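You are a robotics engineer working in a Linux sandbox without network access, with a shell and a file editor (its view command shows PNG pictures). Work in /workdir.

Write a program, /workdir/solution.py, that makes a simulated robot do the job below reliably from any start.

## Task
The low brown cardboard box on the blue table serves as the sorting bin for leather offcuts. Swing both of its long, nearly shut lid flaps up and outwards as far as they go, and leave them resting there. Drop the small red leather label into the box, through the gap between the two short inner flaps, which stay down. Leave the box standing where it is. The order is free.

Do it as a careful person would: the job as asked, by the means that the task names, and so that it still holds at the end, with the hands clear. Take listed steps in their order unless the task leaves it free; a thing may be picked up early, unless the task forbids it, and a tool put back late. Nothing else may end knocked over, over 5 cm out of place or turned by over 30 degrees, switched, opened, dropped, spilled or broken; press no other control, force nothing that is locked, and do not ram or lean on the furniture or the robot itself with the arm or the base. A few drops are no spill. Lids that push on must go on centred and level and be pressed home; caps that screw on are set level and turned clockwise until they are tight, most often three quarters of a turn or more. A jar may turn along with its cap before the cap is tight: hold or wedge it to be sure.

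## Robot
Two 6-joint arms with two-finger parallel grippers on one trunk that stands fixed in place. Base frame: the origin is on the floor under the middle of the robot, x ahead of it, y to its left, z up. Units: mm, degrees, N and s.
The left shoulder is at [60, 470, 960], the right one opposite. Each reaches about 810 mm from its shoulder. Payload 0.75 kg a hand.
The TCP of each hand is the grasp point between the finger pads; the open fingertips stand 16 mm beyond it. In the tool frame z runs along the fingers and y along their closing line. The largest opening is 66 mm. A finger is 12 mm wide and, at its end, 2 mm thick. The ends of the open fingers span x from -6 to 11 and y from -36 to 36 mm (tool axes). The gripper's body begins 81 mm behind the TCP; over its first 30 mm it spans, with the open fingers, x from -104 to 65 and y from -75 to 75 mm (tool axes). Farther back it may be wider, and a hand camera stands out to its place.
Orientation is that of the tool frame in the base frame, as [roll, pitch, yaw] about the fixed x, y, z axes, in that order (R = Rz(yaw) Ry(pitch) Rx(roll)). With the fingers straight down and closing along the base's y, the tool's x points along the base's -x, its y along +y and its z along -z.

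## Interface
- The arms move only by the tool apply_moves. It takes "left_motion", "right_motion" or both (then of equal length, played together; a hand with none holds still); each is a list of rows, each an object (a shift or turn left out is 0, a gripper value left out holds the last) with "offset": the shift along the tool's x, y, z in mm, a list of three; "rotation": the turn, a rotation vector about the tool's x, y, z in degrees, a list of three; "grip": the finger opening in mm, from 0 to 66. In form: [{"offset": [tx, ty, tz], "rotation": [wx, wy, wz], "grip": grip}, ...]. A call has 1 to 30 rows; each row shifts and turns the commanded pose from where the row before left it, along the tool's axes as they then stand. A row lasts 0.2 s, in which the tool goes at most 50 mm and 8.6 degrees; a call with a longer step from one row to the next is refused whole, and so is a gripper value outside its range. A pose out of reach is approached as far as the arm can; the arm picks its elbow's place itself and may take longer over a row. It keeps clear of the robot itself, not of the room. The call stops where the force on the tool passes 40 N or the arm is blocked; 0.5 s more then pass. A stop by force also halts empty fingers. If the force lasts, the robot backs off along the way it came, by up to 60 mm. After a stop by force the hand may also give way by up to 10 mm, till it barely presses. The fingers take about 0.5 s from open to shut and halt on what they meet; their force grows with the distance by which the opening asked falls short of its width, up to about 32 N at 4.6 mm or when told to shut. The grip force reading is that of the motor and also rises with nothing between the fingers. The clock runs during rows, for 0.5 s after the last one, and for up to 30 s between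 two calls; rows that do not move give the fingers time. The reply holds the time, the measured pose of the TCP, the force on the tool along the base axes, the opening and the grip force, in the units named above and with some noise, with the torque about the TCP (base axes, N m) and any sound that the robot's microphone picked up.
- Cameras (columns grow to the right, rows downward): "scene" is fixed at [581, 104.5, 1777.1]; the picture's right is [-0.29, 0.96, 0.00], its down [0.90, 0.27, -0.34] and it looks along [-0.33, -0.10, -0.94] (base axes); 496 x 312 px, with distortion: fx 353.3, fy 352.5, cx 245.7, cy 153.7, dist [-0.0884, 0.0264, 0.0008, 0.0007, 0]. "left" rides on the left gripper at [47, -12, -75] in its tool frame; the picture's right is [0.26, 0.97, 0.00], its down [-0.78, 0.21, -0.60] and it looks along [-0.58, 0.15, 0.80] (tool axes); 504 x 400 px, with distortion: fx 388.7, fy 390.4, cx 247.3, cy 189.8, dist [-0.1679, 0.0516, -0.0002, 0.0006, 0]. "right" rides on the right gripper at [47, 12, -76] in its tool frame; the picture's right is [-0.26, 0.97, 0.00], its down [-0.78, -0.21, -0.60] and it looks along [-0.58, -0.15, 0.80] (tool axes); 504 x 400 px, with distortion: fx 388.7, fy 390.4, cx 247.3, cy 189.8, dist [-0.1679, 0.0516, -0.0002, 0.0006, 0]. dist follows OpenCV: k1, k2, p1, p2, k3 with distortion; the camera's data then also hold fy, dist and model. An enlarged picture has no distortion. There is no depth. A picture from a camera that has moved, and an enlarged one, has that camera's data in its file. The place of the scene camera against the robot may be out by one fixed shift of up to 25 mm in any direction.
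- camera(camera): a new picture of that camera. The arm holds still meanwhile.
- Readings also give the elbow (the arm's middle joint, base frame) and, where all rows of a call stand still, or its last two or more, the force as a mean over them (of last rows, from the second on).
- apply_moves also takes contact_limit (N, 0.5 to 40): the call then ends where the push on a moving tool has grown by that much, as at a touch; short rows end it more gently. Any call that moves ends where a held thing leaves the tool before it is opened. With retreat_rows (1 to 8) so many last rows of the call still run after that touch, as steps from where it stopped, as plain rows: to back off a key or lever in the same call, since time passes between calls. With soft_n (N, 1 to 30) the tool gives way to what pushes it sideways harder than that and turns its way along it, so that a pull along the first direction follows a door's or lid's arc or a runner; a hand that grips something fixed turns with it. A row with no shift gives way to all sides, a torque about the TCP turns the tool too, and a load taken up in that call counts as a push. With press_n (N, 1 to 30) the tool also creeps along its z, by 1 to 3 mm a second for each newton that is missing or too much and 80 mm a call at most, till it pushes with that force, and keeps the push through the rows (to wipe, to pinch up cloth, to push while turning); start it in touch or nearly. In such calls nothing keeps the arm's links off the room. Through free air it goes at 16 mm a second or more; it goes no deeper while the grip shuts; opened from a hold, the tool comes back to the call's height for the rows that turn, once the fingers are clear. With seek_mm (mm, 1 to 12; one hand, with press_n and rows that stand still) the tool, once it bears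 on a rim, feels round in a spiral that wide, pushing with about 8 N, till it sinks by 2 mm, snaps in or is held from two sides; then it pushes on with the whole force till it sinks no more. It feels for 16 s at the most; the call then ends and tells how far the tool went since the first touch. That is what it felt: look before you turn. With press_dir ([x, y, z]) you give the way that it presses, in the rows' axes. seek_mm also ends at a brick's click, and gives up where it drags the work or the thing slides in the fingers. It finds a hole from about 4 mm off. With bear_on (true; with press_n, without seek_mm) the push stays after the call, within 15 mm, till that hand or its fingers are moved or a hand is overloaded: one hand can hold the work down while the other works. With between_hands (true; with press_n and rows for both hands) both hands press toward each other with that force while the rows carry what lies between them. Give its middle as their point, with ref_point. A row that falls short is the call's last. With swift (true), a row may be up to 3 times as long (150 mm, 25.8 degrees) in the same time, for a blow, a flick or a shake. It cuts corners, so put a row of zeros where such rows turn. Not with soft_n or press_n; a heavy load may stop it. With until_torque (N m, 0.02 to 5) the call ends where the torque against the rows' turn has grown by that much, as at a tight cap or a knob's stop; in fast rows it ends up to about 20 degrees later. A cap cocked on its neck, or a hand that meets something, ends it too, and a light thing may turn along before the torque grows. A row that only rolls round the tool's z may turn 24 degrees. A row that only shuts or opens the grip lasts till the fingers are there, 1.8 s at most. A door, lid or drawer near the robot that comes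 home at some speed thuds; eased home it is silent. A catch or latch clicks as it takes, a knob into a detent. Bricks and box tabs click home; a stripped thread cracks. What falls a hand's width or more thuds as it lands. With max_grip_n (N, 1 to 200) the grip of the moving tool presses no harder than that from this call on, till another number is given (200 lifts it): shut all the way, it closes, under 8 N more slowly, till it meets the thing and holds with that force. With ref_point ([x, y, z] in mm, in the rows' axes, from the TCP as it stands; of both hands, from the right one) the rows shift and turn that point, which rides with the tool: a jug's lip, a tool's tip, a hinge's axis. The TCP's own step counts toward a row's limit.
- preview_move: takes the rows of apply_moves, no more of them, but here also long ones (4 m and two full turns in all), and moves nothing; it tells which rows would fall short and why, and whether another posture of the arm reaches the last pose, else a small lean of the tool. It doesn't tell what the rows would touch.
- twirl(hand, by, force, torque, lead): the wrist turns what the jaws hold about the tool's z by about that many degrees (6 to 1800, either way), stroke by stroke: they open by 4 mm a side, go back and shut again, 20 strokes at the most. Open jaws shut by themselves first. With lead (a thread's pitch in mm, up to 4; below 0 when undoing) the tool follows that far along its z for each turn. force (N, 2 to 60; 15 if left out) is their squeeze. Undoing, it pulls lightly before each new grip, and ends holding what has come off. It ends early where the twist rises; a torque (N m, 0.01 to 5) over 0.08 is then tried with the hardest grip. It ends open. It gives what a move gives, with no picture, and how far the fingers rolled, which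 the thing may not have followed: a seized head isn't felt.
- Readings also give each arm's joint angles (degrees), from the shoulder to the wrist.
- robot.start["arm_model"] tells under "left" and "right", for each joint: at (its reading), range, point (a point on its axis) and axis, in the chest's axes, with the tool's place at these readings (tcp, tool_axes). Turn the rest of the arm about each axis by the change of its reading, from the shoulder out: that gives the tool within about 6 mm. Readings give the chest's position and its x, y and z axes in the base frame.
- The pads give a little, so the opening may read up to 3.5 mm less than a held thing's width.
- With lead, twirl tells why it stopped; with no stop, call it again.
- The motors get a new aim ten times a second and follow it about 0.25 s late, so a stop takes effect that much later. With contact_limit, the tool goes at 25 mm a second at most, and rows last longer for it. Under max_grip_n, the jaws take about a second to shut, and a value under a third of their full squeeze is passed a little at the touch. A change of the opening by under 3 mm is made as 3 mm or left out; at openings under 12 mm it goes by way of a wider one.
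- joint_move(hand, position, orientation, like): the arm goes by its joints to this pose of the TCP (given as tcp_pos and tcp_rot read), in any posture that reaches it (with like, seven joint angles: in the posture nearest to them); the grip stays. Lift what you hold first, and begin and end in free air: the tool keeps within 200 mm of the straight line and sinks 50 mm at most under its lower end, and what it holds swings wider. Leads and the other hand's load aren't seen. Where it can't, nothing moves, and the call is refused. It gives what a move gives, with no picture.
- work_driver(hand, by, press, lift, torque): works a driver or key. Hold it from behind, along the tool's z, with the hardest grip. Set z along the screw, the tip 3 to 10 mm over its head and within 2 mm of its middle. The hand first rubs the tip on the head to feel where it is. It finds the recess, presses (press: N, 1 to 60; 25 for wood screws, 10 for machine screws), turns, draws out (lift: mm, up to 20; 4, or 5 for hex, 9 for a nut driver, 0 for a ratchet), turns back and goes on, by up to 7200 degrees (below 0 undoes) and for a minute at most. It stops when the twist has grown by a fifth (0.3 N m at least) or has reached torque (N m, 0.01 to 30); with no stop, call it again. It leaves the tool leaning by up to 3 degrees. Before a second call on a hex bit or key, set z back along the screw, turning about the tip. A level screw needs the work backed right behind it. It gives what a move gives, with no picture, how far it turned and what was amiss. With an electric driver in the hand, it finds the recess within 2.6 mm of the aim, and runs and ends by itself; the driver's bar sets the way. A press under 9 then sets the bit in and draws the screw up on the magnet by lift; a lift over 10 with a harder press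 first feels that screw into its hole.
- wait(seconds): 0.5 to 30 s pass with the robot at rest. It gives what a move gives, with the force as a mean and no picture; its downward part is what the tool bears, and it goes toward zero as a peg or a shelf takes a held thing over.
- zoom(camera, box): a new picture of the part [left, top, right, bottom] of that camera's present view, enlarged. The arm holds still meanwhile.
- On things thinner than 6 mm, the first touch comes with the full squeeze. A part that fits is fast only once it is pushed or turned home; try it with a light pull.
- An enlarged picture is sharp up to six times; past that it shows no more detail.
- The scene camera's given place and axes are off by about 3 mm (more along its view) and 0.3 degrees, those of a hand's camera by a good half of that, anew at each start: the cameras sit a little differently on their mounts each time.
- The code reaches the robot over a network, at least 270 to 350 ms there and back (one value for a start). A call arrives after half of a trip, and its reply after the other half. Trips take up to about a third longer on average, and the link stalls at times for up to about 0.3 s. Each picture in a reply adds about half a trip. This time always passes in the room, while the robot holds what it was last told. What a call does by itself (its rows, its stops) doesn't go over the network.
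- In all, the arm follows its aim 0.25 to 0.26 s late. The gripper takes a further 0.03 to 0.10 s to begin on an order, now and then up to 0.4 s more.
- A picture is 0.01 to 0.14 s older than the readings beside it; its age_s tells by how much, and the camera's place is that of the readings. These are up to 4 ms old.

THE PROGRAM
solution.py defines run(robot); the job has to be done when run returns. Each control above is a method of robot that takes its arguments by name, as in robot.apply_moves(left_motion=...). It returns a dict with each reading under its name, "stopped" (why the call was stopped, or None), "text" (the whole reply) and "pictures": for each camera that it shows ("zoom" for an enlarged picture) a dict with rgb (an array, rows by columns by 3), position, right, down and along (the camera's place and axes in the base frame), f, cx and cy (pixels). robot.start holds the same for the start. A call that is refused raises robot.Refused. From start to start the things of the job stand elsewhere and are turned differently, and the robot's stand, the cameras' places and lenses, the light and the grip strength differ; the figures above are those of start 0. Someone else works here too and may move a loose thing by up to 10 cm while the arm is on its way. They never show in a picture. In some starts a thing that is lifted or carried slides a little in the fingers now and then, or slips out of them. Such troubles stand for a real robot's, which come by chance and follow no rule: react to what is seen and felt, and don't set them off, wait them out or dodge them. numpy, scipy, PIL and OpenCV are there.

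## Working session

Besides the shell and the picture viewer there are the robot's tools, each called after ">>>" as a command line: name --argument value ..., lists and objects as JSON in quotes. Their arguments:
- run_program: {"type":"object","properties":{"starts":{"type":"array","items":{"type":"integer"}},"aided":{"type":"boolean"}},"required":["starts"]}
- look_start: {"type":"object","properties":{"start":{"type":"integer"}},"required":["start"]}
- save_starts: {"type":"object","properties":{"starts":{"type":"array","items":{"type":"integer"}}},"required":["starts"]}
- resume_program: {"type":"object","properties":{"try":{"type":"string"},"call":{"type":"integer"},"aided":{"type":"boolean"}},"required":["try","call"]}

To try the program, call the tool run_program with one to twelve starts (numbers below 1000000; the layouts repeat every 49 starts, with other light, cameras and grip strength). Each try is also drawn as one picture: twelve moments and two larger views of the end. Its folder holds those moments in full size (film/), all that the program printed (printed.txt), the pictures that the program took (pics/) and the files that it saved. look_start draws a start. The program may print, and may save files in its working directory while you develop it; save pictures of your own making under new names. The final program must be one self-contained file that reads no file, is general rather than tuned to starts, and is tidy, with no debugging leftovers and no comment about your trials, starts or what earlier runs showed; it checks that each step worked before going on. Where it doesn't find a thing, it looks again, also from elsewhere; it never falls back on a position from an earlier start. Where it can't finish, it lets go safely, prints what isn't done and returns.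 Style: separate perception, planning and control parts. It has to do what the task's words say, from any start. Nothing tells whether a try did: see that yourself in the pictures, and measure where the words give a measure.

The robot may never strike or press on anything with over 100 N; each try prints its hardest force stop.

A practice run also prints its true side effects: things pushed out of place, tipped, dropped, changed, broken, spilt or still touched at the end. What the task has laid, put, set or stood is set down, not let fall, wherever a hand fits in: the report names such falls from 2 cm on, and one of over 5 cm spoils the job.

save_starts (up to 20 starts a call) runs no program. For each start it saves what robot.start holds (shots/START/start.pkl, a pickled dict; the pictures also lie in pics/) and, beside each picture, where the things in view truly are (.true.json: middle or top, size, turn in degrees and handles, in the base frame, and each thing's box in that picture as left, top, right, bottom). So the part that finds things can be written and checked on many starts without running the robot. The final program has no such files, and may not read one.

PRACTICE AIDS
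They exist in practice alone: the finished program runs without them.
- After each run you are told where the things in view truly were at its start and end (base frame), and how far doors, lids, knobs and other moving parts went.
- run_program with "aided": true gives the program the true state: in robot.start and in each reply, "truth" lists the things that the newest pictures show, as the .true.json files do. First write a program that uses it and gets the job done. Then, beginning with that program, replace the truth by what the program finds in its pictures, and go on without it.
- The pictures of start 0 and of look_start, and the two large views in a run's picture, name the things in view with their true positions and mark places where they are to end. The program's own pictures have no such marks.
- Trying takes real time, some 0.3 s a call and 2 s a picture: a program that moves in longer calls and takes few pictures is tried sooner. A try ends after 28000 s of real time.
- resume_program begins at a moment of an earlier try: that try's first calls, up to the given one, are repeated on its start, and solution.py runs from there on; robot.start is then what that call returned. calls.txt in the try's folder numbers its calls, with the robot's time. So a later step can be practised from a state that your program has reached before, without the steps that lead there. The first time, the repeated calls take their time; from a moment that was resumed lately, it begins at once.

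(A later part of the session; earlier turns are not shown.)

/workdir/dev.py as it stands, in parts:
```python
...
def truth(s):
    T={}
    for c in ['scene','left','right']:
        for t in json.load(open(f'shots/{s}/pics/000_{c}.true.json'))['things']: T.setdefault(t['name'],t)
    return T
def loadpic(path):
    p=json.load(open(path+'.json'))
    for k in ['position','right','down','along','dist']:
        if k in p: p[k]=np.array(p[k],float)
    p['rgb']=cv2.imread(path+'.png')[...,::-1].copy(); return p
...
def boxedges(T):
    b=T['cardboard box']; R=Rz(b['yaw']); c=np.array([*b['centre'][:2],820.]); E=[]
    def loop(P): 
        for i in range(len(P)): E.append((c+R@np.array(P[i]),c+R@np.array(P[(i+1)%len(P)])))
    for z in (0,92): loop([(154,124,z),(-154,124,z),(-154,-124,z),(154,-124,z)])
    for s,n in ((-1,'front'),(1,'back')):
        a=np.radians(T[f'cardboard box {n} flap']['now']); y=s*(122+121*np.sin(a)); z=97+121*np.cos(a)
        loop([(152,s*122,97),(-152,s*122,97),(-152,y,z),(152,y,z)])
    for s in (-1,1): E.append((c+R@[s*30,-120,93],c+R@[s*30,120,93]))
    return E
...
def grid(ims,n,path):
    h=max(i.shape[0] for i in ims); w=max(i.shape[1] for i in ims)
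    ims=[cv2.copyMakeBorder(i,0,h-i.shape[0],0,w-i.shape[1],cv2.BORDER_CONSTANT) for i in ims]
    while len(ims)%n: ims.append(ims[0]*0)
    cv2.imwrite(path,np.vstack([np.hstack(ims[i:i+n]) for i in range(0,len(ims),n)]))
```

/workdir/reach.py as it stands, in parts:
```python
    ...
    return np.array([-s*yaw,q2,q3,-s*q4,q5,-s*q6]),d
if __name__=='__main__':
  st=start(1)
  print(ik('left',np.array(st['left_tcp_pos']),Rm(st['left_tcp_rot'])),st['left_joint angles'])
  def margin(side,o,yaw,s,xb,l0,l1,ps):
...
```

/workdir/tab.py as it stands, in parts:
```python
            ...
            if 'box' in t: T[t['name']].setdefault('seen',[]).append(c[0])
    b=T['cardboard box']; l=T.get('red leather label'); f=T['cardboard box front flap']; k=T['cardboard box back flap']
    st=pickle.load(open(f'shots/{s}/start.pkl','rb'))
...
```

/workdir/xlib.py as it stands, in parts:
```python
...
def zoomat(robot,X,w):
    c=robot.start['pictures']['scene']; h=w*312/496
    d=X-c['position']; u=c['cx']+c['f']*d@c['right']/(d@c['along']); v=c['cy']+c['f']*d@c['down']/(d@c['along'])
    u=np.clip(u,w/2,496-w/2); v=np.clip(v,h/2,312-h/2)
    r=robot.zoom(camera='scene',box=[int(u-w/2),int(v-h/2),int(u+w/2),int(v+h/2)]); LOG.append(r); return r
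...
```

View /workdir/tmp/a.png

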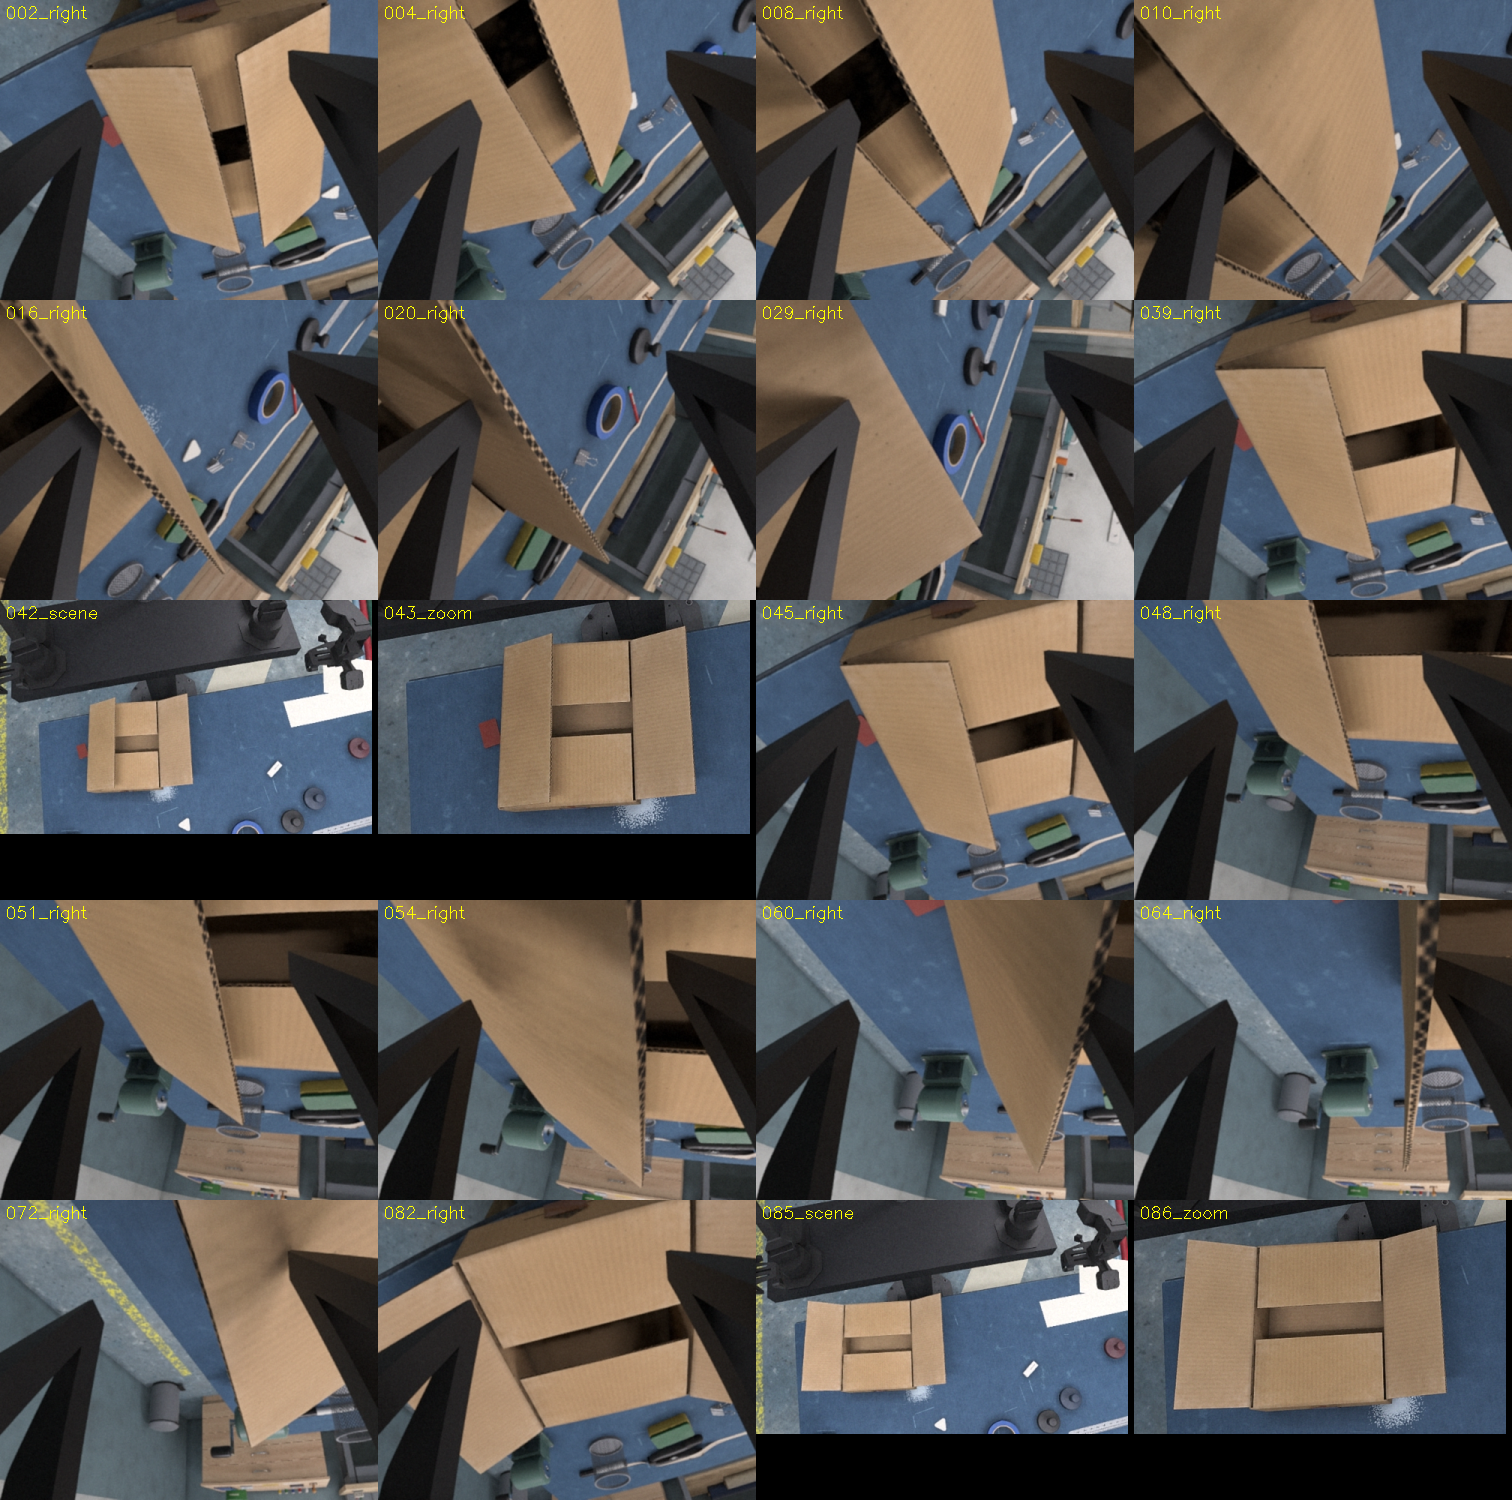

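```bash
cd /workdir; mkdir -p src; cat > src/a_head.py <<'E'
"""Open both long flaps of the cardboard box and drop the red label into it.

Parts, in order: geometry, perception, planning, control, the job.
Units are mm, degrees and N, in the base frame unless a name says otherwise.
"""
import itertools
from dataclasses import dataclass, replace

import cv2
import numpy as np
from scipy.spatial.transform import Rotation

# ============================================================================
# Geometry
# ============================================================================

LEFT, RIGHT = 1, -1                     # sides of the box and of the robot: the sign of y
NAME = {LEFT: "left", RIGHT: "right"}

BOX_HALF = np.array([154.0, 124.0, 46.0])
DECK = 94.0                             # top of the short inner flaps over the table
GAP_HALF = 30.0                         # half the gap between the inner flaps
HINGE_Y, HINGE_Z = 122.0, 97.0          # the long flaps' hinges, in the box's frame
FLAP_HALF = np.array([150.0, 2.0, 60.0])
FLAP_AJAR, FLAP_STOP = -60.0, 60.0      # flap angles count outwards from upright
LABEL_HALF = np.array([27.0, 18.0, 1.5])


def turn(axis, degrees):
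    """Matrix of a turn about the x, y or z axis."""
    c, s = np.cos(np.radians(degrees)), np.sin(np.radians(degrees))
    if axis == "x":
        return np.array([[1, 0, 0], [0, c, -s], [0, s, c]])
    if axis == "y":
        return np.array([[c, 0, s], [0, 1, 0], [-s, 0, c]])
    return np.array([[c, -s, 0], [s, c, 0], [0, 0, 1]])


def matrix(rotvec):
    return Rotation.from_rotvec(rotvec, degrees=True).as_matrix()


def rotvec(rot):
    return Rotation.from_matrix(rot).as_rotvec(degrees=True)


def unit(v):
    return v / np.maximum(np.linalg.norm(v, axis=-1, keepdims=True), 1e-9)


@dataclass
class Block:
    """A cuboid: its middle, its axes as columns, and half its size along each."""
    centre: np.ndarray
    axes: np.ndarray
    half: np.ndarray

    def distance(self, points):
        """Distance of points from the surface; negative inside."""
        over = np.abs((points - self.centre) @ self.axes) - self.half
        return np.linalg.norm(np.maximum(over, 0), axis=-1) + np.minimum(over.max(axis=-1), 0)

    def entry(self, origin, rays):
        """For each ray, the multiple of it at which it enters the block; inf if it misses."""
        start, way = (origin - self.centre) @ self.axes, rays @ self.axes
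        way = np.where(np.abs(way) < 1e-9, 1e-9, way)
        a, b = (-self.half - start) / way, (self.half - start) / way
        near, far = np.minimum(a, b).max(axis=-1), np.maximum(a, b).min(axis=-1)
        return np.where((near <= far) & (far > 0), near, np.inf)


@dataclass
class Thing:
    """Something that stands level: the middle of its underside, and its turn about z."""
    foot: np.ndarray
    yaw: float

    @property
    def axes(self):
        return turn("z", self.yaw)

    def at(self, local):
        return self.foot + np.asarray(local, float) @ self.axes.T

    def local(self, point):
        return (np.asarray(point) - self.foot) @ self.axes

    def values(self):
        return np.r_[self.foot, self.yaw]

    def moved(self, shift):
        return replace(self, foot=self.foot + shift)


@dataclass
class Label(Thing):
    @classmethod
    def of(cls, values):
        return cls(np.array(values[:3]), values[3])

    def blocks(self):
        return [Block(self.at([0, 0, LABEL_HALF[2]]), self.axes, LABEL_HALF)]


@dataclass
class Box(Thing):
    """The box's x runs along its hinges; flaps holds the angle of each long flap by side."""
    flaps: dict

    @classmethod
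    def of(cls, values):
        return cls(np.array(values[:3]), values[3], {LEFT: values[4], RIGHT: values[5]})

    def values(self):
        return np.r_[self.foot, self.yaw, self.flaps[LEFT], self.flaps[RIGHT]]

    def with_flap(self, side, angle):
        return replace(self, flaps={**self.flaps, side: angle})

    def flap_point(self, side, x, radius, angle):
        """A point given by its place along a flap's hinge and by polar coordinates about it."""
        a = np.radians(angle)
        return self.at([x, side * (HINGE_Y + radius * np.sin(a)), HINGE_Z + radius * np.cos(a)])

    def flap_block(self, side):
        angle = self.flaps[side]
        return Block(self.flap_point(side, 0, FLAP_HALF[2], angle),
                     self.axes @ turn("x", -side * angle), FLAP_HALF)

    def body_block(self):
        return Block(self.at([0, 0, BOX_HALF[2]]), self.axes, BOX_HALF)

    def blocks(self):
        return [self.body_block(), self.flap_block(LEFT), self.flap_block(RIGHT)]


E
cat > src/b_see.py <<'E'
# ============================================================================
# Perception
# ============================================================================

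def ramp(x, low, high):
    return np.clip((x - low) / (high - low), 0, 1)


class Picture:
    """A picture with its camera. The camera's error is taken as a turn about pivot."""

    def __init__(self, data, pivot=None):
        self.rgb = np.asarray(data["rgb"], np.float32)
        self.position = np.array(data["position"], float)
        self.axes = Rotation.from_matrix(np.column_stack([data[k] for k in ("right", "down", "along")])).as_matrix()
        self.pivot = self.position if pivot is None else pivot
        self.focal = np.array([data["f"], data.get("fy", data["f"])])
        self.middle = np.array([data["cx"], data["cy"]])
        self.dist = np.array(data.get("dist", np.zeros(5)), float)
        self.size = np.array(self.rgb.shape[1::-1])

    def camera(self, error):
        """Place and axes of the camera, given its error as a rotation vector."""
        rot = matrix(error)
        return self.pivot + rot @ (self.position - self.pivot), rot @ self.axes

    def project(self, points, error=np.zeros(3)):
        """Pixels of points; those behind or far beside the camera land far outside."""
        position, axes = self.camera(error)
        seen = (np.atleast_2d(points) - position) @ axes
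        x, y = (seen[:, :2] / np.maximum(seen[:, 2:], 1e-3)).T
        k1, k2, p1, p2, k3 = self.dist
        r2 = np.minimum(x * x + y * y, 1.5)
        gain = 1 + r2 * (k1 + r2 * (k2 + r2 * k3))
        x, y = np.clip(x, -9, 9), np.clip(y, -9, 9)
        bent = np.c_[x * gain + 2 * p1 * x * y + p2 * (r2 + 2 * x * x),
                     y * gain + 2 * p2 * x * y + p1 * (r2 + 2 * y * y)]
        return self.middle + self.focal * bent

    def rays(self, pixels, error=np.zeros(3)):
        """The camera's place and the directions in which it sees these pixels."""
        position, axes = self.camera(error)
        flat = ((np.atleast_2d(pixels) - self.middle) / self.focal).reshape(-1, 1, 2)
        flat = cv2.undistortPoints(flat, np.eye(3), self.dist).reshape(-1, 2)
        return position, np.c_[flat, np.ones(len(flat))] @ axes.T

    def on_level(self, pixels, height, error=np.zeros(3)):
        position, rays = self.rays(pixels, error)
        return position + rays * ((height - position[2]) / np.minimum(rays[:, 2:], -1e-3))

    def shows(self, pixels, border=0):
        return np.all((pixels >= border) & (pixels <= self.size - 1 - border), axis=-1)

    def evidence(self, kind):
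        """Per pixel +1 where it has the colour of this kind of thing, -1 where it has another,
        0 where it is as dark as the robot; and a linear colour signal to locate edges in."""
        r, g, b = cv2.split(cv2.GaussianBlur(self.rgb, (0, 0), 0.8))
        total = r + g + b + 15
        warm, red = (r - b) / total, (r - g) / total
        known = np.maximum(ramp(total, 170, 230), ramp(np.abs(r - b), 12, 22))
        is_red = ramp(red, 0.13, 0.19) * ramp(red - (g - b) / total, 0.07, 0.13)
        if kind is Label:
            return (2 * is_red - 1) * known, self.rgb[..., 0] - self.rgb[..., 1:].mean(axis=2)
        is_card = ramp(warm, 0.04, 0.10) * ramp(red, 0.0, 0.03)
        return (2 * is_card - 1) * known * (1 - is_red), self.rgb[..., 0] - self.rgb[..., 2]


def sample(image, pixels):
    """Image values at pixels (an array of rows of points); 0 outside the image."""
    return cv2.remap(image, pixels.astype(np.float32), None, cv2.INTER_LINEAR, borderValue=0)


def edge_samples(half, spacing):
    """Points on the twelve edges of a cuboid, clear of its corners, and their edges' axes."""
    points, along = [], []
    for axis in range(3):
        if half[axis] > 2 * spacing:
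            span = half[axis] - max(spacing / 2, 4.5)
            for t, a, b in itertools.product(np.linspace(-span, span, int(2 * span / spacing) + 1), (-1, 1), (-1, 1)):
                points.append(np.roll([t, a * half[(axis + 1) % 3], b * half[(axis + 2) % 3]], axis))
                along.append(np.eye(3)[axis])
    return np.array(points), np.array(along)


@dataclass
class Fit:
    thing: Thing
    error: np.ndarray       # of the camera's axes, as a rotation vector
    spread: np.ndarray      # standard deviations of the thing's values and of the error
    support: float          # share of the visible outline that lies on an edge in the picture
    seen: float             # share of the whole outline that does


class OutlineFit:
    """Fits a thing's outline to a picture. The state is the thing's values followed by the
    camera's error; sigma tells for each how far it may be from the guess."""

    def __init__(self, picture, guess, error, sigma):
        self.picture, self.kind = picture, type(guess)
        self.prior, self.sigma = np.r_[guess.values(), error], np.array(sigma, float)
        self.evidence, self.signal = picture.evidence(self.kind)
        spacing = 1.5 if self.kind is Label else 7.0
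        self.samples = [edge_samples(block.half, spacing) for block in guess.blocks()]

    def points(self, state):
        blocks = self.kind.of(state).blocks()
        return np.vstack([b.centre + p @ b.axes.T for b, (p, _) in zip(blocks, self.samples)])

    def outline(self, state):
        """Which samples lie on the outline, their pixels, and the outward normals there."""
        blocks, points = self.kind.of(state).blocks(), self.points(state)
        along = np.vstack([a @ b.axes.T for b, (_, a) in zip(blocks, self.samples)])
        eye = self.picture.camera(state[-3:])[0]
        aside = 0.05 * unit(np.cross(points - eye, along))
        free = [np.all([np.isinf(b.entry(eye, points + s * aside - eye)) for b in blocks], axis=0) for s in (1, -1)]
        index = np.flatnonzero(free[0] != free[1])
        points, outward = points[index], (aside * np.where(free[0], 1, -1)[:, None])[index]
        pixels, ahead, beside = (self.picture.project(points + d, state[-3:]) for d in (0, along[index], outward))
        normals = unit(ahead - pixels)[:, ::-1] * [1, -1]
        normals *= np.sign(np.sum(normals * (beside - pixels), axis=1))[:, None]
        return index, pixels, normals

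    def edges(self, pixels, normals, step):
        """Offsets along the normals to the nearest edges of the thing's colour, where there
        is one, and where the picture could have shown one."""
        ticks = np.arange(-12, 13)
        lines = pixels[:, None] + normals[:, None] * (ticks * step)[None, :, None]
        evidence = sample(self.evidence, lines)
        window = np.lib.stride_tricks.sliding_window_view(evidence, 9, axis=1)
        inner, outer = window[..., :4].mean(axis=2), -window[..., 5:].mean(axis=2)
        best = np.argmax(inner + outer - 0.02 * np.abs(ticks[4:-4]), axis=1)
        rows = np.arange(len(pixels))
        found = (inner[rows, best] > 0.45) & (outer[rows, best] > 0.45)
        near = best[:, None] + np.arange(1, 8)
        fall = np.maximum(-np.diff(sample(self.signal, lines)[rows[:, None], near], axis=1), 0) ** 2 + 1e-6
        offsets = step * np.sum(fall * (ticks[near[:, 1:]] - 0.5), axis=1) / fall.sum(axis=1)
        open_view = (np.abs(window[:, 8, :3]).mean(axis=1) > 0.6) & (np.abs(window[:, 8, 6:]).mean(axis=1) > 0.6)
        return offsets, found, open_view

    def contrast(self, state, shifts=np.zeros((1, 2)), width=3.0):
        """How well the outline, shifted by each of these pixel offsets, parts the colours."""
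        _, pixels, normals = self.outline(state)
        inner, outer = (sample(self.evidence, shifts[:, None] + pixels + s * width * normals) for s in (-1, 1))
        return np.sum(np.minimum(inner, -outer), axis=1)

    def step(self, state, index, normals, offsets, scale):
        """One robust Gauss-Newton step; returns the new state and its information matrix."""
        def across(x):
            return np.sum(self.picture.project(self.points(x)[index], x[-3:]) * normals, axis=1)
        base = across(state)
        slope = np.column_stack([(across(state + 0.01 * e) - base) / 0.01 for e in np.eye(len(state))])
        change = np.zeros(len(state))
        for width in (4 * scale, 2 * scale, scale, scale):
            weight = 0.1 / scale ** 2 / (1 + ((offsets - slope @ change) / width) ** 2) ** 2
            information = slope.T @ (slope * weight[:, None]) + np.diag(self.sigma ** -2)
            change = np.linalg.solve(information, slope.T @ (weight * offsets) + (self.prior - state) / self.sigma ** 2)
        return state + change, information

    def solve(self, search=0, start=None):
        """Refine from the guess (or start), after a search over so many pixels either way."""
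        state = self.prior.copy() if start is None else start
        steps = (2, 1, 1, 1)
        if search:
            ticks = np.arange(-search, search + 1, 4.0)
            shifts = np.array(list(itertools.product(ticks, ticks)))
            shift = shifts[np.argmax(sum(self.contrast(state, shifts, w) for w in (4, 10, 16)))]
            index, pixels, normals = self.outline(state)
            shown = self.picture.shows(pixels + shift)
            if shown.any():
                state, _ = self.step(state, index[shown], normals[shown], normals[shown] @ shift, 20.0 + search)
                state, _ = self.step(state, index[shown], normals[shown], np.sum(
                    normals * (pixels + shift - self.picture.project(self.points(state)[index], state[-3:])), axis=1)[shown], 8.0)
            steps = (4, 4, 3, 2) + steps
        for step in steps:
            index, pixels, normals = self.outline(state)
            offsets, found, open_view = self.edges(pixels, normals, step)
            if found.sum() < 12:
                return Fit(self.kind.of(self.prior), self.prior[-3:], self.sigma, 0.0, 0.0)
            state, information = self.step(state, index[found], normals[found], offsets[found], 0.8 * step ** 1.5)
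        good = found & (np.abs(offsets) < 1.5)
        return Fit(self.kind.of(state), state[-3:], np.sqrt(np.diag(np.linalg.inv(information))),
                   good.sum() / (good | open_view).sum() if good.any() else 0.0, good.mean())


def blobs(picture, kind, least=12):
    """Pixel sets with the colour of this kind of thing, the largest first."""
    mask = (picture.evidence(kind)[0] > 0.3).astype(np.uint8)
    count, marks, stats, _ = cv2.connectedComponentsWithStats(mask)
    order = sorted(range(1, count), key=lambda i: -stats[i, cv2.CC_STAT_AREA])
    return [np.argwhere(marks == i)[:, ::-1].astype(float) for i in order if stats[i, cv2.CC_STAT_AREA] >= least]


def footprint(points):
    """Middle, long side, short side and the long side's direction of the rectangle round points."""
    middle, (a, b), angle = cv2.minAreaRect(points[:, :2].astype(np.float32))
    return np.array(middle), max(a, b), min(a, b), ((angle if a >= b else angle + 90) + 90) % 180 - 90


E
cat > t_scene.py <<'E'
import sys,time
from dev import *
exec(open('src/a_head.py').read()+open('src/b_see.py').read())
np.set_printoptions(precision=1,suppress=True,linewidth=200)
def show(pic,fit,k=2):
    im=cv2.resize(pic.rgb[...,::-1].astype(np.uint8),None,fx=k,fy=k,interpolation=cv2.INTER_CUBIC)
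    o=OutlineFit(pic,fit.thing,fit.error,np.ones(len(fit.spread))); i,px,n=o.outline(o.prior); off,f,ov=o.edges(px,n,1)
    for p,a,b,c in zip(px,off,f,ov):
        if abs(p).max()<5000: cv2.circle(im,tuple(((p+.5)*k-.5).round().astype(int)),1,(0,255,0) if b and abs(a)<1.5 else (0,0,255) if c else (255,255,0),-1)
    return im
def tbox(T):
    b=T['cardboard box']; return Box(np.array([*b['centre'][:2],820.]),b['yaw'],{LEFT:T['cardboard box back flap']['now'],RIGHT:T['cardboard box front flap']['now']})
if __name__=='__main__':
    ims=[]
    for s in range(60):
        st=start(s); T=truth(s); tb=tbox(T); pic=Picture(st['pictures']['scene']); t=time.time()
        px=blobs(pic,Box)[0]; m,a,b,yaw=footprint(pic.on_level(px,930))
        f=OutlineFit(pic,Box(np.r_[m,820],yaw,{LEFT:-60,RIGHT:-60}),np.zeros(3),[30,30,30,15,1,1,.3,.3,.3]).solve(8)
        out=f'{s} {a:.0f} {b:.0f} {f.thing.values()-tb.values()} {f.support:.2f} {f.seen:.2f} t={time.time()-t:.2f}'
        for c in ('left','right'):
            p=Picture(st['pictures'][c],np.array(st[c+'_tcp_pos']))
            g=OutlineFit(p,f.thing,np.zeros(3),[15,15,15,.5,1,1,3,3,3]).solve(60)
            if g.seen>.2: out+=f' | {c[0]} {(g.thing.values()-tb.values())[:3]} {g.error} sp {g.spread[:3]} {g.support:.2f} {g.seen:.2f}'
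            if s in (0,1,4,6): ims.append(show(p,g,1))
        if s in (0,1,4,6): ims.append(show(pic,f,1))
        if s<30 or f.support<.8: print(out)
    grid(ims,3,'tmp/a.png')
E
python3 t_scene.py
```

```text
0 323 245 [-14.4  -9.6   8.2   0.1   0.3   0.3] 0.99 0.82 t=0.08 | l [ 4.1 -6.   7.7] [-0.5  1.2 -0.3] sp [4.  4.  7.3] 0.94 0.40 | r [-3.5 -5.6 -1.2] [ 0.2 -1.3 -1.5] sp [8.5 5.5 8.1] 0.96 0.43
1 315 240 [  1.1 -11.9   6.5   0.1   0.3   0.3] 0.89 0.73 t=0.07 | l [-2.3 -2.6  7.2] [ 1.8 -2.5  0.1] sp [5.7 3.7 7.4] 0.96 0.52 | r [10.2 -2.7  3.3] [1.8 0.9 1.8] sp [ 6.9  4.7 10.6] 0.73 0.43
2 320 242 [12.  -3.2  7.   0.2  0.3  0.3] 1.00 0.81 t=0.06 | l [2.8 1.3 8.3] [-0.3 -2.9  0.9] sp [4.3 3.  7.4] 0.93 0.51 | r [11.9 11.1 14.5] [0.4 1.8 0.4] sp [ 6.8  4.4 10. ] 0.96 0.38
3 315 299 [-12.4 -16.6   9.6  -0.    0.3   0.3] 1.00 0.89 t=0.06 | r [6.7 1.6 2.1] [-1.2  0.9  1.5] sp [6.6 4.3 9.3] 0.95 0.47
4 323 278 [ 4.9 -9.   0.2  0.2  0.3  0.3] 1.00 0.91 t=0.06 | r [ 0.8 -4.9  5.6] [ 3.3 -0.7 -0.3] sp [7.6 2.1 7.2] 0.97 0.54
5 330 242 [-17.8   5.6   8.5  -0.3   0.3   0.2] 1.00 0.94 t=0.05 | l [ 8.7 -2.7 -0.4] [-1.   2.4 -5.7] sp [4.3 3.2 6.7] 0.95 0.63 | r [-2.4  6.3  5. ] [-1.7  1.2  1.8] sp [6.  4.2 9.2] 0.89 0.45
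6 317 244 [ 9.8 -2.  12.3  0.2  0.3  0.3] 1.00 0.78 t=0.05 | r [ 8.6  7.6 13.2] [-1.5  0.8  0.7] sp [5.3 4.3 9.1] 0.93 0.54
7 310 245 [-7.1 11.2  7.5  0.   0.3  0.3] 0.86 0.71 t=0.07 | r [-12.6  10.7   6.3] [-0.2 -1.3  0.8] sp [10.   9.9 13.8] 0.70 0.25
8 314 251 [-8.8 -1.3  8.  -0.4  0.3  0.4] 1.00 0.98 t=0.05 | l [0.9 1.  4.2] [ 0.3 -2.6  2.2] sp [3.1 4.2 6.4] 0.96 0.64 | r [ 4.5 -1.9  2.9] [ 0.1 -0.1 -0.4] sp [5.4 5.1 9.5] 0.99 0.38
9 316 246 [-12.9   4.7   4.8   0.2   0.4   0.4] 0.99 0.91 t=0.06 | l [-10.8   5.3  -1.8] [ 1.3 -3.1  5.4] sp [8.6 5.1 9.5] 0.82 0.37 | r [-7.  -1.7 -1.8] [-0.2 -1.2  1. ] sp [9.4 6.5 9.6] 0.95 0.32
10 316 250 [ 2.3  6.4 -3.  -0.1  0.3  0.4] 0.94 0.90 t=0.06 | l [  0.1   6.9 -12.1] [-1.  -4.  -0.8] sp [6.9 4.3 9.3] 0.96 0.43 | r [5.2 0.5 0.9] [ 1.2  1.  -0. ] sp [13.8  6.3 12.5] 1.00 0.33
11 314 245 [ 4.8 -2.9  2.  -0.3  0.3  0.3] 0.99 0.86 t=0.07 | l [ 6.5 -1.5  9. ] [-1.1  0.9 -0.3] sp [4.8 3.1 6.4] 0.95 0.60 | r [ 2.7 -1.8  1. ] [ 0.1 -1.3  1.5] sp [13.8  6.5 12.4] 1.00 0.32
12 316 241 [-12.9  -1.6  17.    0.5   0.3   0.3] 0.99 0.80 t=0.06 | l [ 4.7 -3.7  4.2] [ 0.2 -0.3 -0.2] sp [3.3 3.8 4.6] 0.85 0.51 | r [ 7.  -3.2  3.7] [2.7 0.3 1.1] sp [5.8 5.2 8. ] 0.89 0.48
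13 332 242 [-15.2   2.2   3.3   0.1   0.3   0.3] 1.00 0.89 t=0.07 | r [-3.   3.5 -5.9] [-1.8 -0.4  1.6] sp [7.6 4.1 8. ] 0.96 0.43
14 262 96 [-0.9  9.   0.1  0.1  0.3  0.3] 0.75 0.26 t=0.06 | l [-2.4  1.2 -3.8] [ 0.8 -2.   2.8] sp [3.9 6.7 7.2] 0.40 0.24
15 316 243 [-14.1  -0.9  12.3  -0.    0.3   0.3] 0.97 0.82 t=0.05 | r [-0.3 -0.5  5. ] [-0.8 -2.4  0.3] sp [5.6 3.4 6.9] 0.94 0.53
16 315 250 [ 4.4  6.5  7.7 -0.3  0.4  0.4] 1.00 0.97 t=0.06 | l [ 0.6 -3.1  4.9] [ 1.4 -0.4 -1.7] sp [5.5 2.7 6.4] 0.96 0.66 | r [ 4.2 -1.6  6.1] [ 0.5 -1.1 -1.6] sp [ 6.   5.  10.7] 1.00 0.38
17 313 241 [12.7 -3.8  8.5 -0.1  0.3  0.3] 1.00 0.84 t=0.06 | l [ 1.6 -2.5  9.4] [ 0.8 -1.6 -0.5] sp [7.5 4.  8.9] 0.98 0.31 | r [1.7 1.5 8.7] [-0.  -2.   1.3] sp [10.1  6.2  9. ] 0.99 0.37
18 313 243 [-7.8 -9.4  8.6 -0.2  0.3  0.3] 1.00 0.87 t=0.05 | r [-13.6  -2.1   5.9] [-0.3 -1.8 -0.1] sp [10.4  6.1 10.3] 0.94 0.31
19 337 242 [ 5.6 -1.   3.2  0.5  0.3  0.3] 1.00 0.91 t=0.06 | l [1.2 0.1 2.5] [ 1.2 -2.   0.6] sp [5.1 3.1 7.9] 0.92 0.49 | r [-2.4  5.1  6.3] [-2.  -1.3  1.1] sp [7.3 4.7 9.6] 0.90 0.34
20 309 239 [ 7.1 13.8  3.8  0.1  0.3  0.3] 0.94 0.81 t=0.05 | r [ 7.4 -2.6  7.1] [ 2.1 -0.   1. ] sp [5.6 3.9 8.7] 0.93 0.54
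21 311 245 [-20.1  -3.7   0.3   0.1   0.3   0.3] 0.96 0.84 t=0.07 | l [-1.6 -4.9 -3.6] [-0.6 -0.9  4.1] sp [ 5.5 10.3  3.9] 0.49 0.25 | r [-16.   -1.8   6.3] [0.1 1.4 2. ] sp [13.8  7.1 12. ] 0.87 0.29
22 316 247 [18.4  2.2 13.3  0.2  0.3  0.3] 0.95 0.83 t=0.04 | l [15.3 -6.3 11.5] [-1.9  1.2  1.9] sp [4.6 3.9 6.9] 0.88 0.50 | r [ 8.5 -1.7 11.8] [ 2.1 -1.6 -2. ] sp [ 6.8  4.6 10. ] 0.96 0.40
23 298 236 [ -8.8 -12.3   2.3  -0.2   0.3   0.3] 0.86 0.49 t=0.05 | r [-5.8  5.2  2.7] [-3.5  0.2  0.9] sp [10.8  8.5 14.1] 0.76 0.32
24 315 241 [ 1.8  1.6 11.6 -0.   0.3  0.3] 1.00 0.81 t=0.07 | l [3.4 1.8 6. ] [ 1.3 -3.   3.2] sp [5.  4.2 8.9] 1.00 0.45 | r [1.3 1.1 5.3] [ 0.5 -1.2 -0.2] sp [6.8 3.7 8.7] 1.00 0.45
25 343 250 [-12.9  -8.6  11.1  -0.4   0.3   0.3] 0.98 0.91 t=0.05 | l [1.  1.7 2.2] [ 0.1 -1.6 -1. ] sp [6.2 4.  8.8] 0.91 0.44 | r [9.  0.8 3.6] [ 2.1  1.4 -3.6] sp [6.1 4.2 9.2] 0.97 0.50
26 321 242 [ 2.5 -3.1  9.8 -0.   0.3  0.3] 1.00 0.84 t=0.06 | l [  4.8 -10.    7. ] [ 2.  -1.5  2.2] sp [6.6 5.5 8.9] 0.95 0.35 | r [11.6  5.8  8.2] [ 0.7  1.7 -1.8] sp [8.1 4.5 8.7] 1.00 0.36
27 310 240 [-24.5 -10.2   7.5   0.1   0.3   0.3] 1.00 0.91 t=0.06 | l [ 0.4 -2.1  2.2] [-2.9  2.1 -4.6] sp [5.4 3.5 7.2] 0.94 0.60 | r [-13.5 -14.9  -1.5] [ 0.2 -1.1 -0.2] sp [ 9.7  6.8 10.1] 0.74 0.44
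28 314 251 [ 8.1 -4.9  8.5  0.2  0.4  0.3] 0.94 0.88 t=0.04 | l [ 5.6 -6.   9.8] [ 0.5  0.2 -2.4] sp [6.2 3.1 7.6] 0.94 0.50 | r [-3.8  2.3  3.5] [-2.2 -3.1  1.3] sp [8.7 4.9 8. ] 1.00 0.34
29 315 249 [-15.5   3.   10.6   0.    0.3   0.3] 0.98 0.85 t=0.06 | r [10.1  1.4  0.5] [4.2 3.4 2.7] sp [3.6 3.2 5.9] 0.93 0.73
```

View /workdir/tmp/a.png

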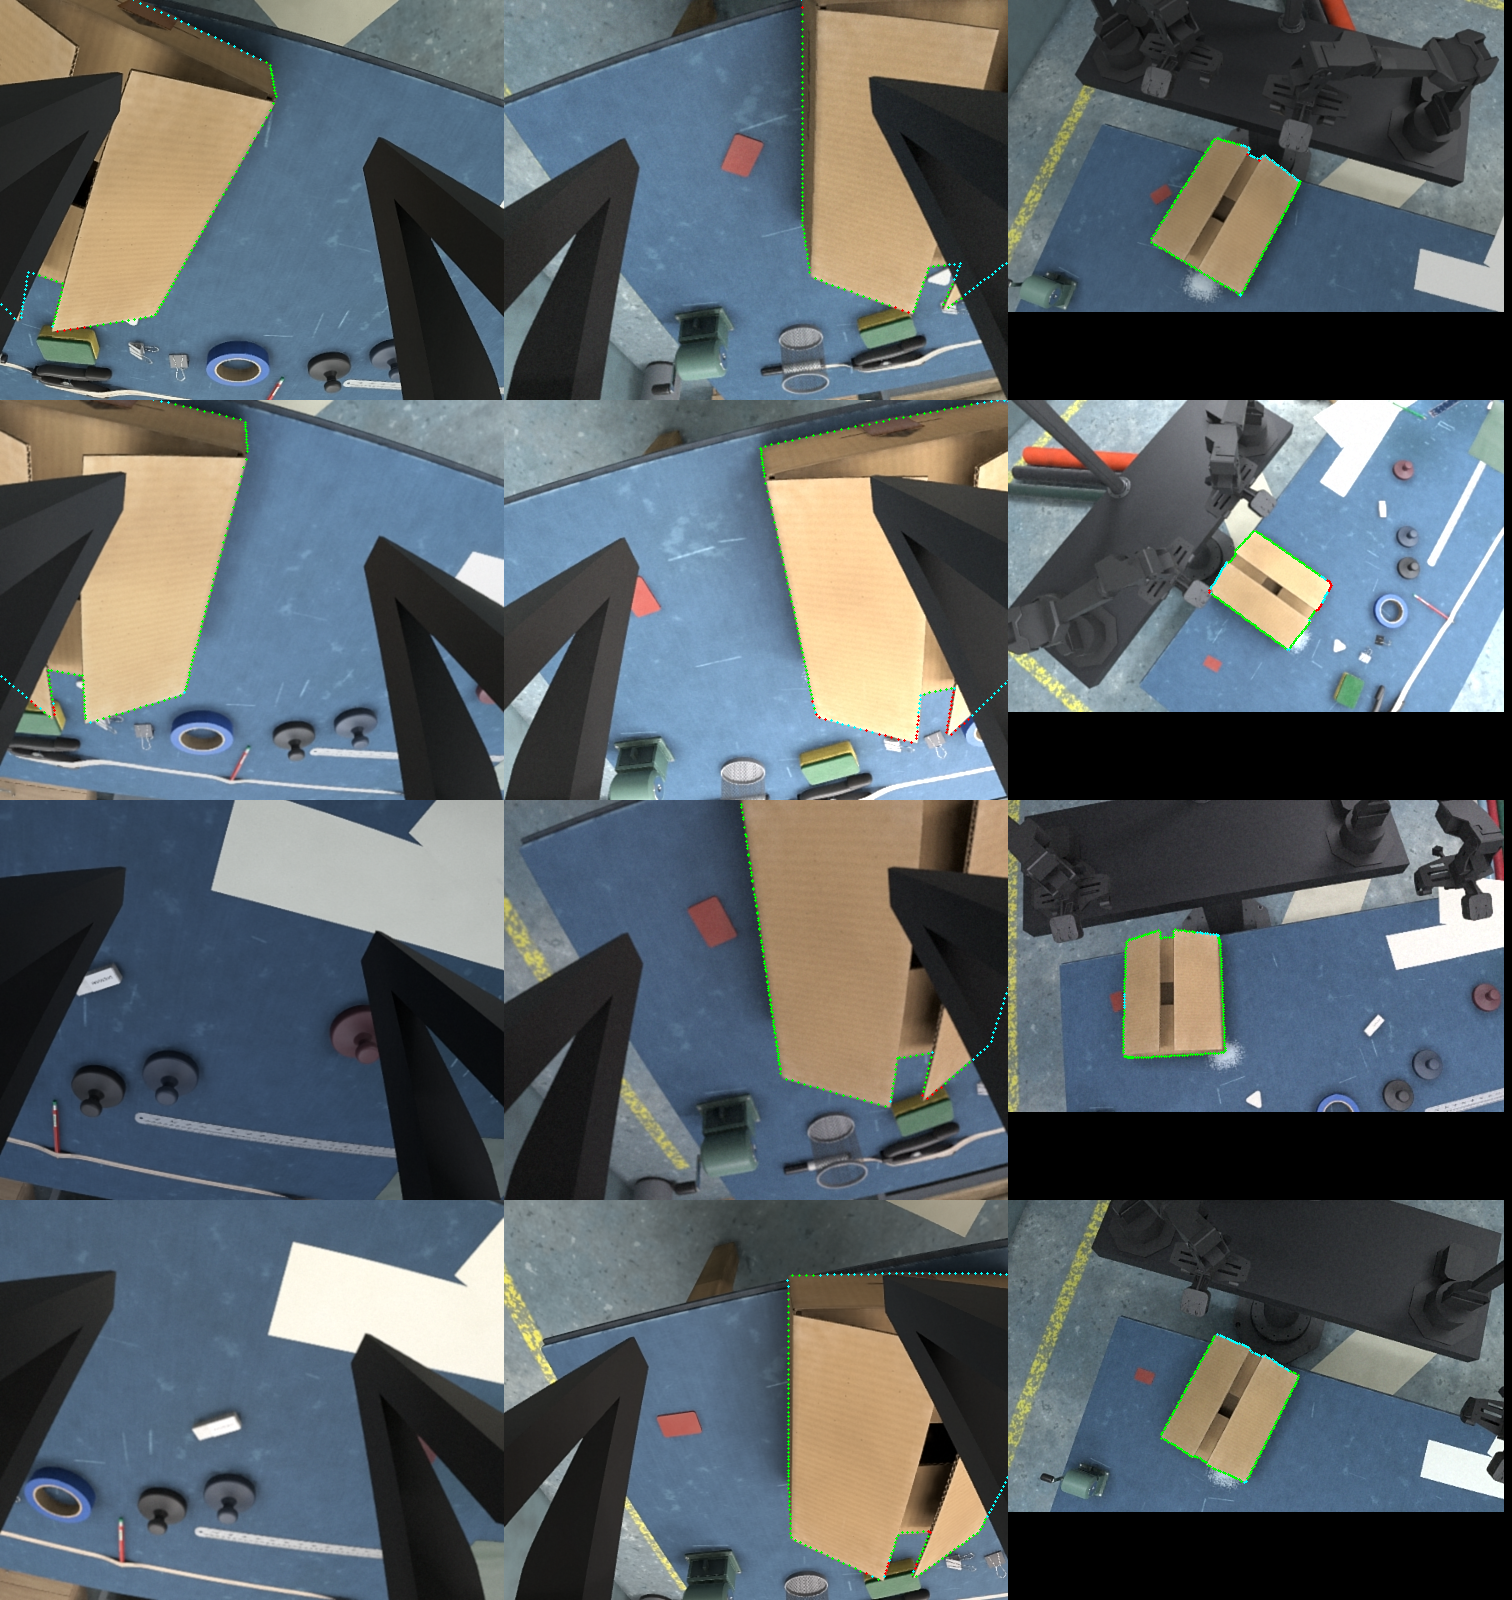

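```bash
cd /workdir; cat > t_col.py <<'E'
from t_scene import *
import matplotlib; matplotlib.use('Agg')
E
python3 -c "import matplotlib" ; cat > t_col.py <<'E'
from t_scene import *
im=np.full((800,1200,3),255,np.uint8)
def plot(c,col):
    r,g,b=c.T; t=r+g+b+15
    for x,y in zip((r-b)/t,(r-g)/t): cv2.circle(im,(int(600+x*1400),int(500-y*1200)),1,col,-1)
rng=np.random.default_rng(0)
for s in range(60):
    st=start(s); T=truth(s); tb=tbox(T)
    for c in ('scene','right','left'):
        pic=Picture(st['pictures'][c],None if c=='scene' else np.array(st[c+'_tcp_pos']))
        g=OutlineFit(pic,tb,np.zeros(3),[15,15,15,.5,1,1]+[.3 if c=='scene' else 3]*3).solve(12 if c=='scene' else 50)
        bl=cv2.GaussianBlur(pic.rgb,(0,0),.8); H,W=bl.shape[:2]
        px=np.c_[rng.uniform(0,W-1,1500),rng.uniform(0,H-1,1500)]; col=bl[px[:,1].astype(int),px[:,0].astype(int)]
        e,r=pic.rays(px,g.error); 
        big=[Block(b.centre,b.axes,b.half+12) for b in g.thing.blocks()]; hit=np.any([np.isfinite(b.entry(e,r)) for b in big],axis=0)
        small=[Block(b.centre,b.axes,np.maximum(b.half-10,2)) for b in g.thing.blocks()]; ins=np.any([np.isfinite(b.entry(e,r)) for b in small],axis=0)
        br=col.sum(1)>200
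        plot(col[~hit&br][:150],(200,120,0))
        if g.seen>.2: plot(col[ins&br][:120],(0,160,255))
        if c!='left':
            L=np.array(T['red leather label']['centre'])+g.thing.foot-tb.foot; u=pic.project(L,g.error)[0].round().astype(int)
            if pic.shows(u,8) and (c=='scene' or g.seen>.2):
                w=bl[u[1]-4:u[1]+5,u[0]-4:u[0]+5].reshape(-1,3); w=w[np.argsort(w[:,1]-w[:,0])[:12]]
                if w.sum(1).mean()>150: plot(w,(0,0,200))
for x in np.arange(-.4,.41,.1): cv2.line(im,(int(600+x*1400),0),(int(600+x*1400),800),(180,180,180)); cv2.putText(im,'%.1f'%x,(int(600+x*1400),790),0,.5,(0,0,0))
for y in np.arange(-.2,.41,.1): cv2.line(im,(0,int(500-y*1200)),(1200,int(500-y*1200)),(180,180,180)); cv2.putText(im,'%.1f'%y,(0,int(500-y*1200)),0,.5,(0,0,0))
cv2.imwrite('tmp/a.png',im)
E
python3 t_col.py
```

```text
Traceback (most recent call last):
  File "<string>", line 1, in <module>
    import matplotlib
ModuleNotFoundError: No module named 'matplotlib'
```

View /workdir/tmp/a.png

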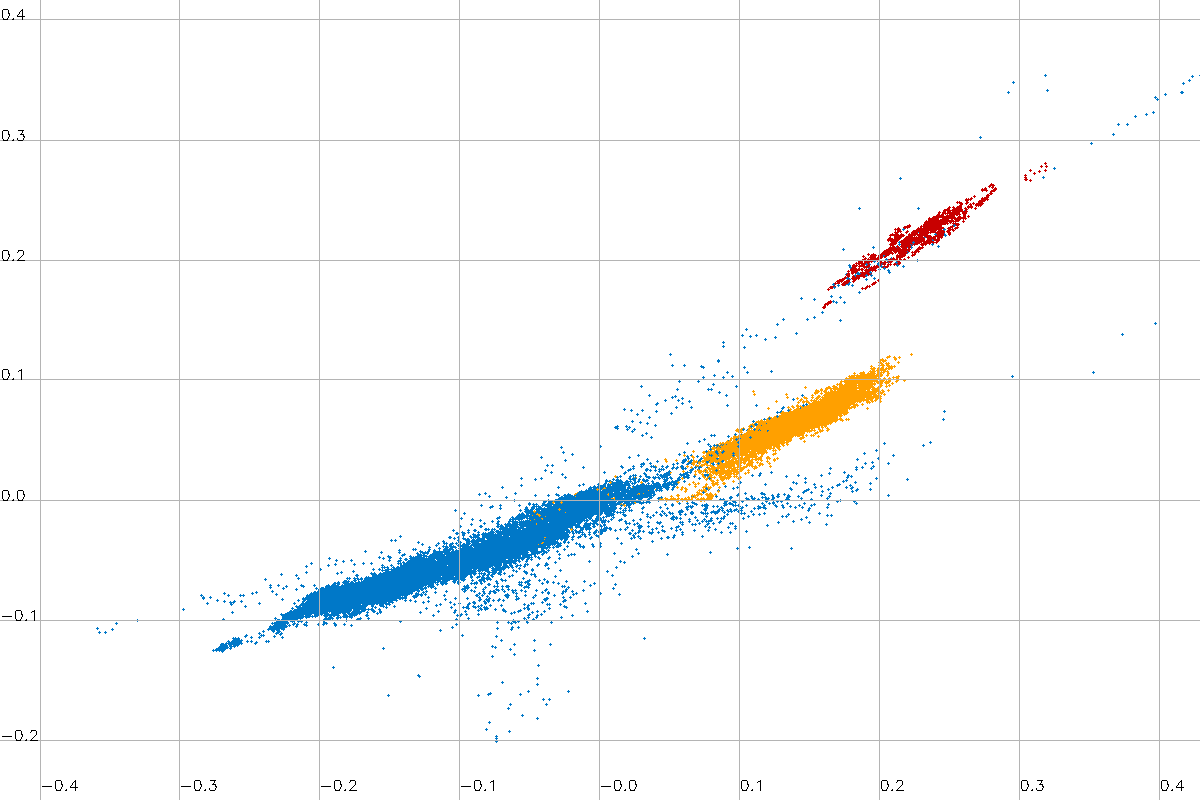

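```bash
cd /workdir; python3 - <<'E'
s=open('src/b_see.py').read()
a=s.index("        warm, red = (r - b)"); b=s.index("def sample(")
s=s[:a]+'''        warm, rosy = (r - b) / total, (r - 2 * g + b) / (2 * total)
        known = np.maximum(ramp(total, 170, 230), ramp(np.abs(r - b), 12, 22))
        is_red = ramp(rosy, 0.04, 0.07) * ramp(warm, 0.02, 0.08)
        if kind is Label:
            return (2 * is_red - 1) * known, self.rgb[..., 0] - self.rgb[..., 1]
        burnt = ramp(r, 240, 250)
        brown = np.maximum(ramp(rosy, -0.05, -0.03), burnt)
        usual = warm[(warm > 0.05) & (brown > 0.5) & (total > 200)]
        least = np.clip(0.5 * np.median(usual), 0.035, 0.075) if usual.size else 0.05
        is_card = brown * ramp(warm - least * (1 - 0.5 * burnt), -0.02, 0.02)
        return (2 * is_card - 1) * known * (1 - is_red), self.rgb[..., 0] - self.rgb[..., 2]


'''+s[b:]
open('src/b_see.py','w').write(s)
E
python3 t_scene.py | cut -c1-70 | awk '{ if ($0 ~ / 0\.[0-8][0-9] 0\.[0-9][0-9] t/) print }'
cat > t_dims.py <<'E'
import t_scene as S
from t_scene import *
from scipy.optimize import least_squares
data=[]
L=pickle.load(open('runs/008_start4/log.pkl','rb'))
for r in L:
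    for c,d in r['pictures'].items():
        T={t['name']:t for t in r['truth']}
        if 'cardboard box back flap' not in T or 'cardboard box front flap' not in T or 'cardboard box' not in T: continue
        tb=tbox(T); pic=Picture(d,np.array(r['right_tcp_pos']) if c=='right' else None)
        g=OutlineFit(pic,tb,np.zeros(3),[15,15,15,.3,.1,.1]+[3 if c=='right' else .3]*3).solve(50 if c=='right' else 20)
        print(r.get('time'),c,(g.thing.values()-tb.values())[:3],g.error,g.spread[:3],'%.2f %.2f'%(g.support,g.seen))
        if g.seen>.3 and c!='scene': data.append((pic,g,tb,c))
for s in range(0,60):
    st=start(s); tb=tbox(truth(s))
    for c in ('left','right'):
        pic=Picture(st['pictures'][c],np.array(st[c+'_tcp_pos']))
        g=OutlineFit(pic,tb,np.zeros(3),[15,15,15,.3,.1,.1,3,3,3]).solve(50)
        if g.seen>.52 and g.support>.85: data.append((pic,g,tb,c))
print(len(data))
def setd(d):
    S.BOX_HALF[2]=d[0]/2; S.HINGE_Y=d[1]; S.HINGE_Z=d[2]; S.FLAP_HALF[:]=[d[3],d[4],d[5]/2]
d=np.array([92,122,97,150,2,120.])
for it in range(6):
    A=np.diag([1/1.,1/.7**2,1/.7**2,1/9,1/.25,1/9.]); bb=A@(np.array([93,122,97,150,2,120.5])-d); res=[]
    for k,(pic,g,tb,c) in enumerate(data):
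        sig=np.array([15,15,15,.3,.1,.1]+[3 if c!='zoom' else .3]*3)
        setd(d); o=OutlineFit(pic,tb,np.zeros(3),sig); g=o.solve(0,np.r_[g.thing.values(),g.error]); data[k]=(pic,g,tb,c); x=np.r_[g.thing.values(),g.error]
        i,px,n=o.outline(x); off,f,_=o.edges(px,n,1); f&=abs(off)<2; i,n,off=i[f],n[f],off[f]
        base=[(p/b.half) for (p,_),b in zip(o.samples,g.thing.blocks())]
        def F(z):
            setd(z[9:]); P=np.vstack([b.centre+(p*b.half)@b.axes.T for p,b in zip(base,Box.of(z).blocks())]); return np.sum(pic.project(P[i],z[6:9])*n,1)
        z=np.r_[x,d]; f0=F(z); J=np.column_stack([(F(z+.01*e)-f0)/.01 for e in np.eye(15)]); w=1/(1+(off/.7)**2)
        H=J.T@(J*w[:,None]); b=J.T@(w*off); H[:9,:9]+=np.diag(sig**-2); b[:9]+=(o.prior-x)/sig**2
        K=H[9:,:9]@np.linalg.inv(H[:9,:9]); A+=H[9:,9:]-K@H[:9,9:]; bb+=b[9:]-K@b[:9]; res+=list(off)
    d=d+np.linalg.solve(A,bb); print(d.round(2).tolist(),np.std(res).round(3),np.mean(res).round(3),np.mean([(g.thing.foot-tb.foot) for _,g,tb,c in data if c!='zoom'],0))
E
python3 t_dims.py
```

```text
Traceback (most recent call last):
  File "/workdir/t_dims.py", line 10, in <module>
    tb=tbox(T); pic=Picture(d,np.array(r['right_tcp_pos']) if c=='right' else None)
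                                       ~^^^^^^^^^^^^^^^^^
KeyError: 'right_tcp_pos'
```

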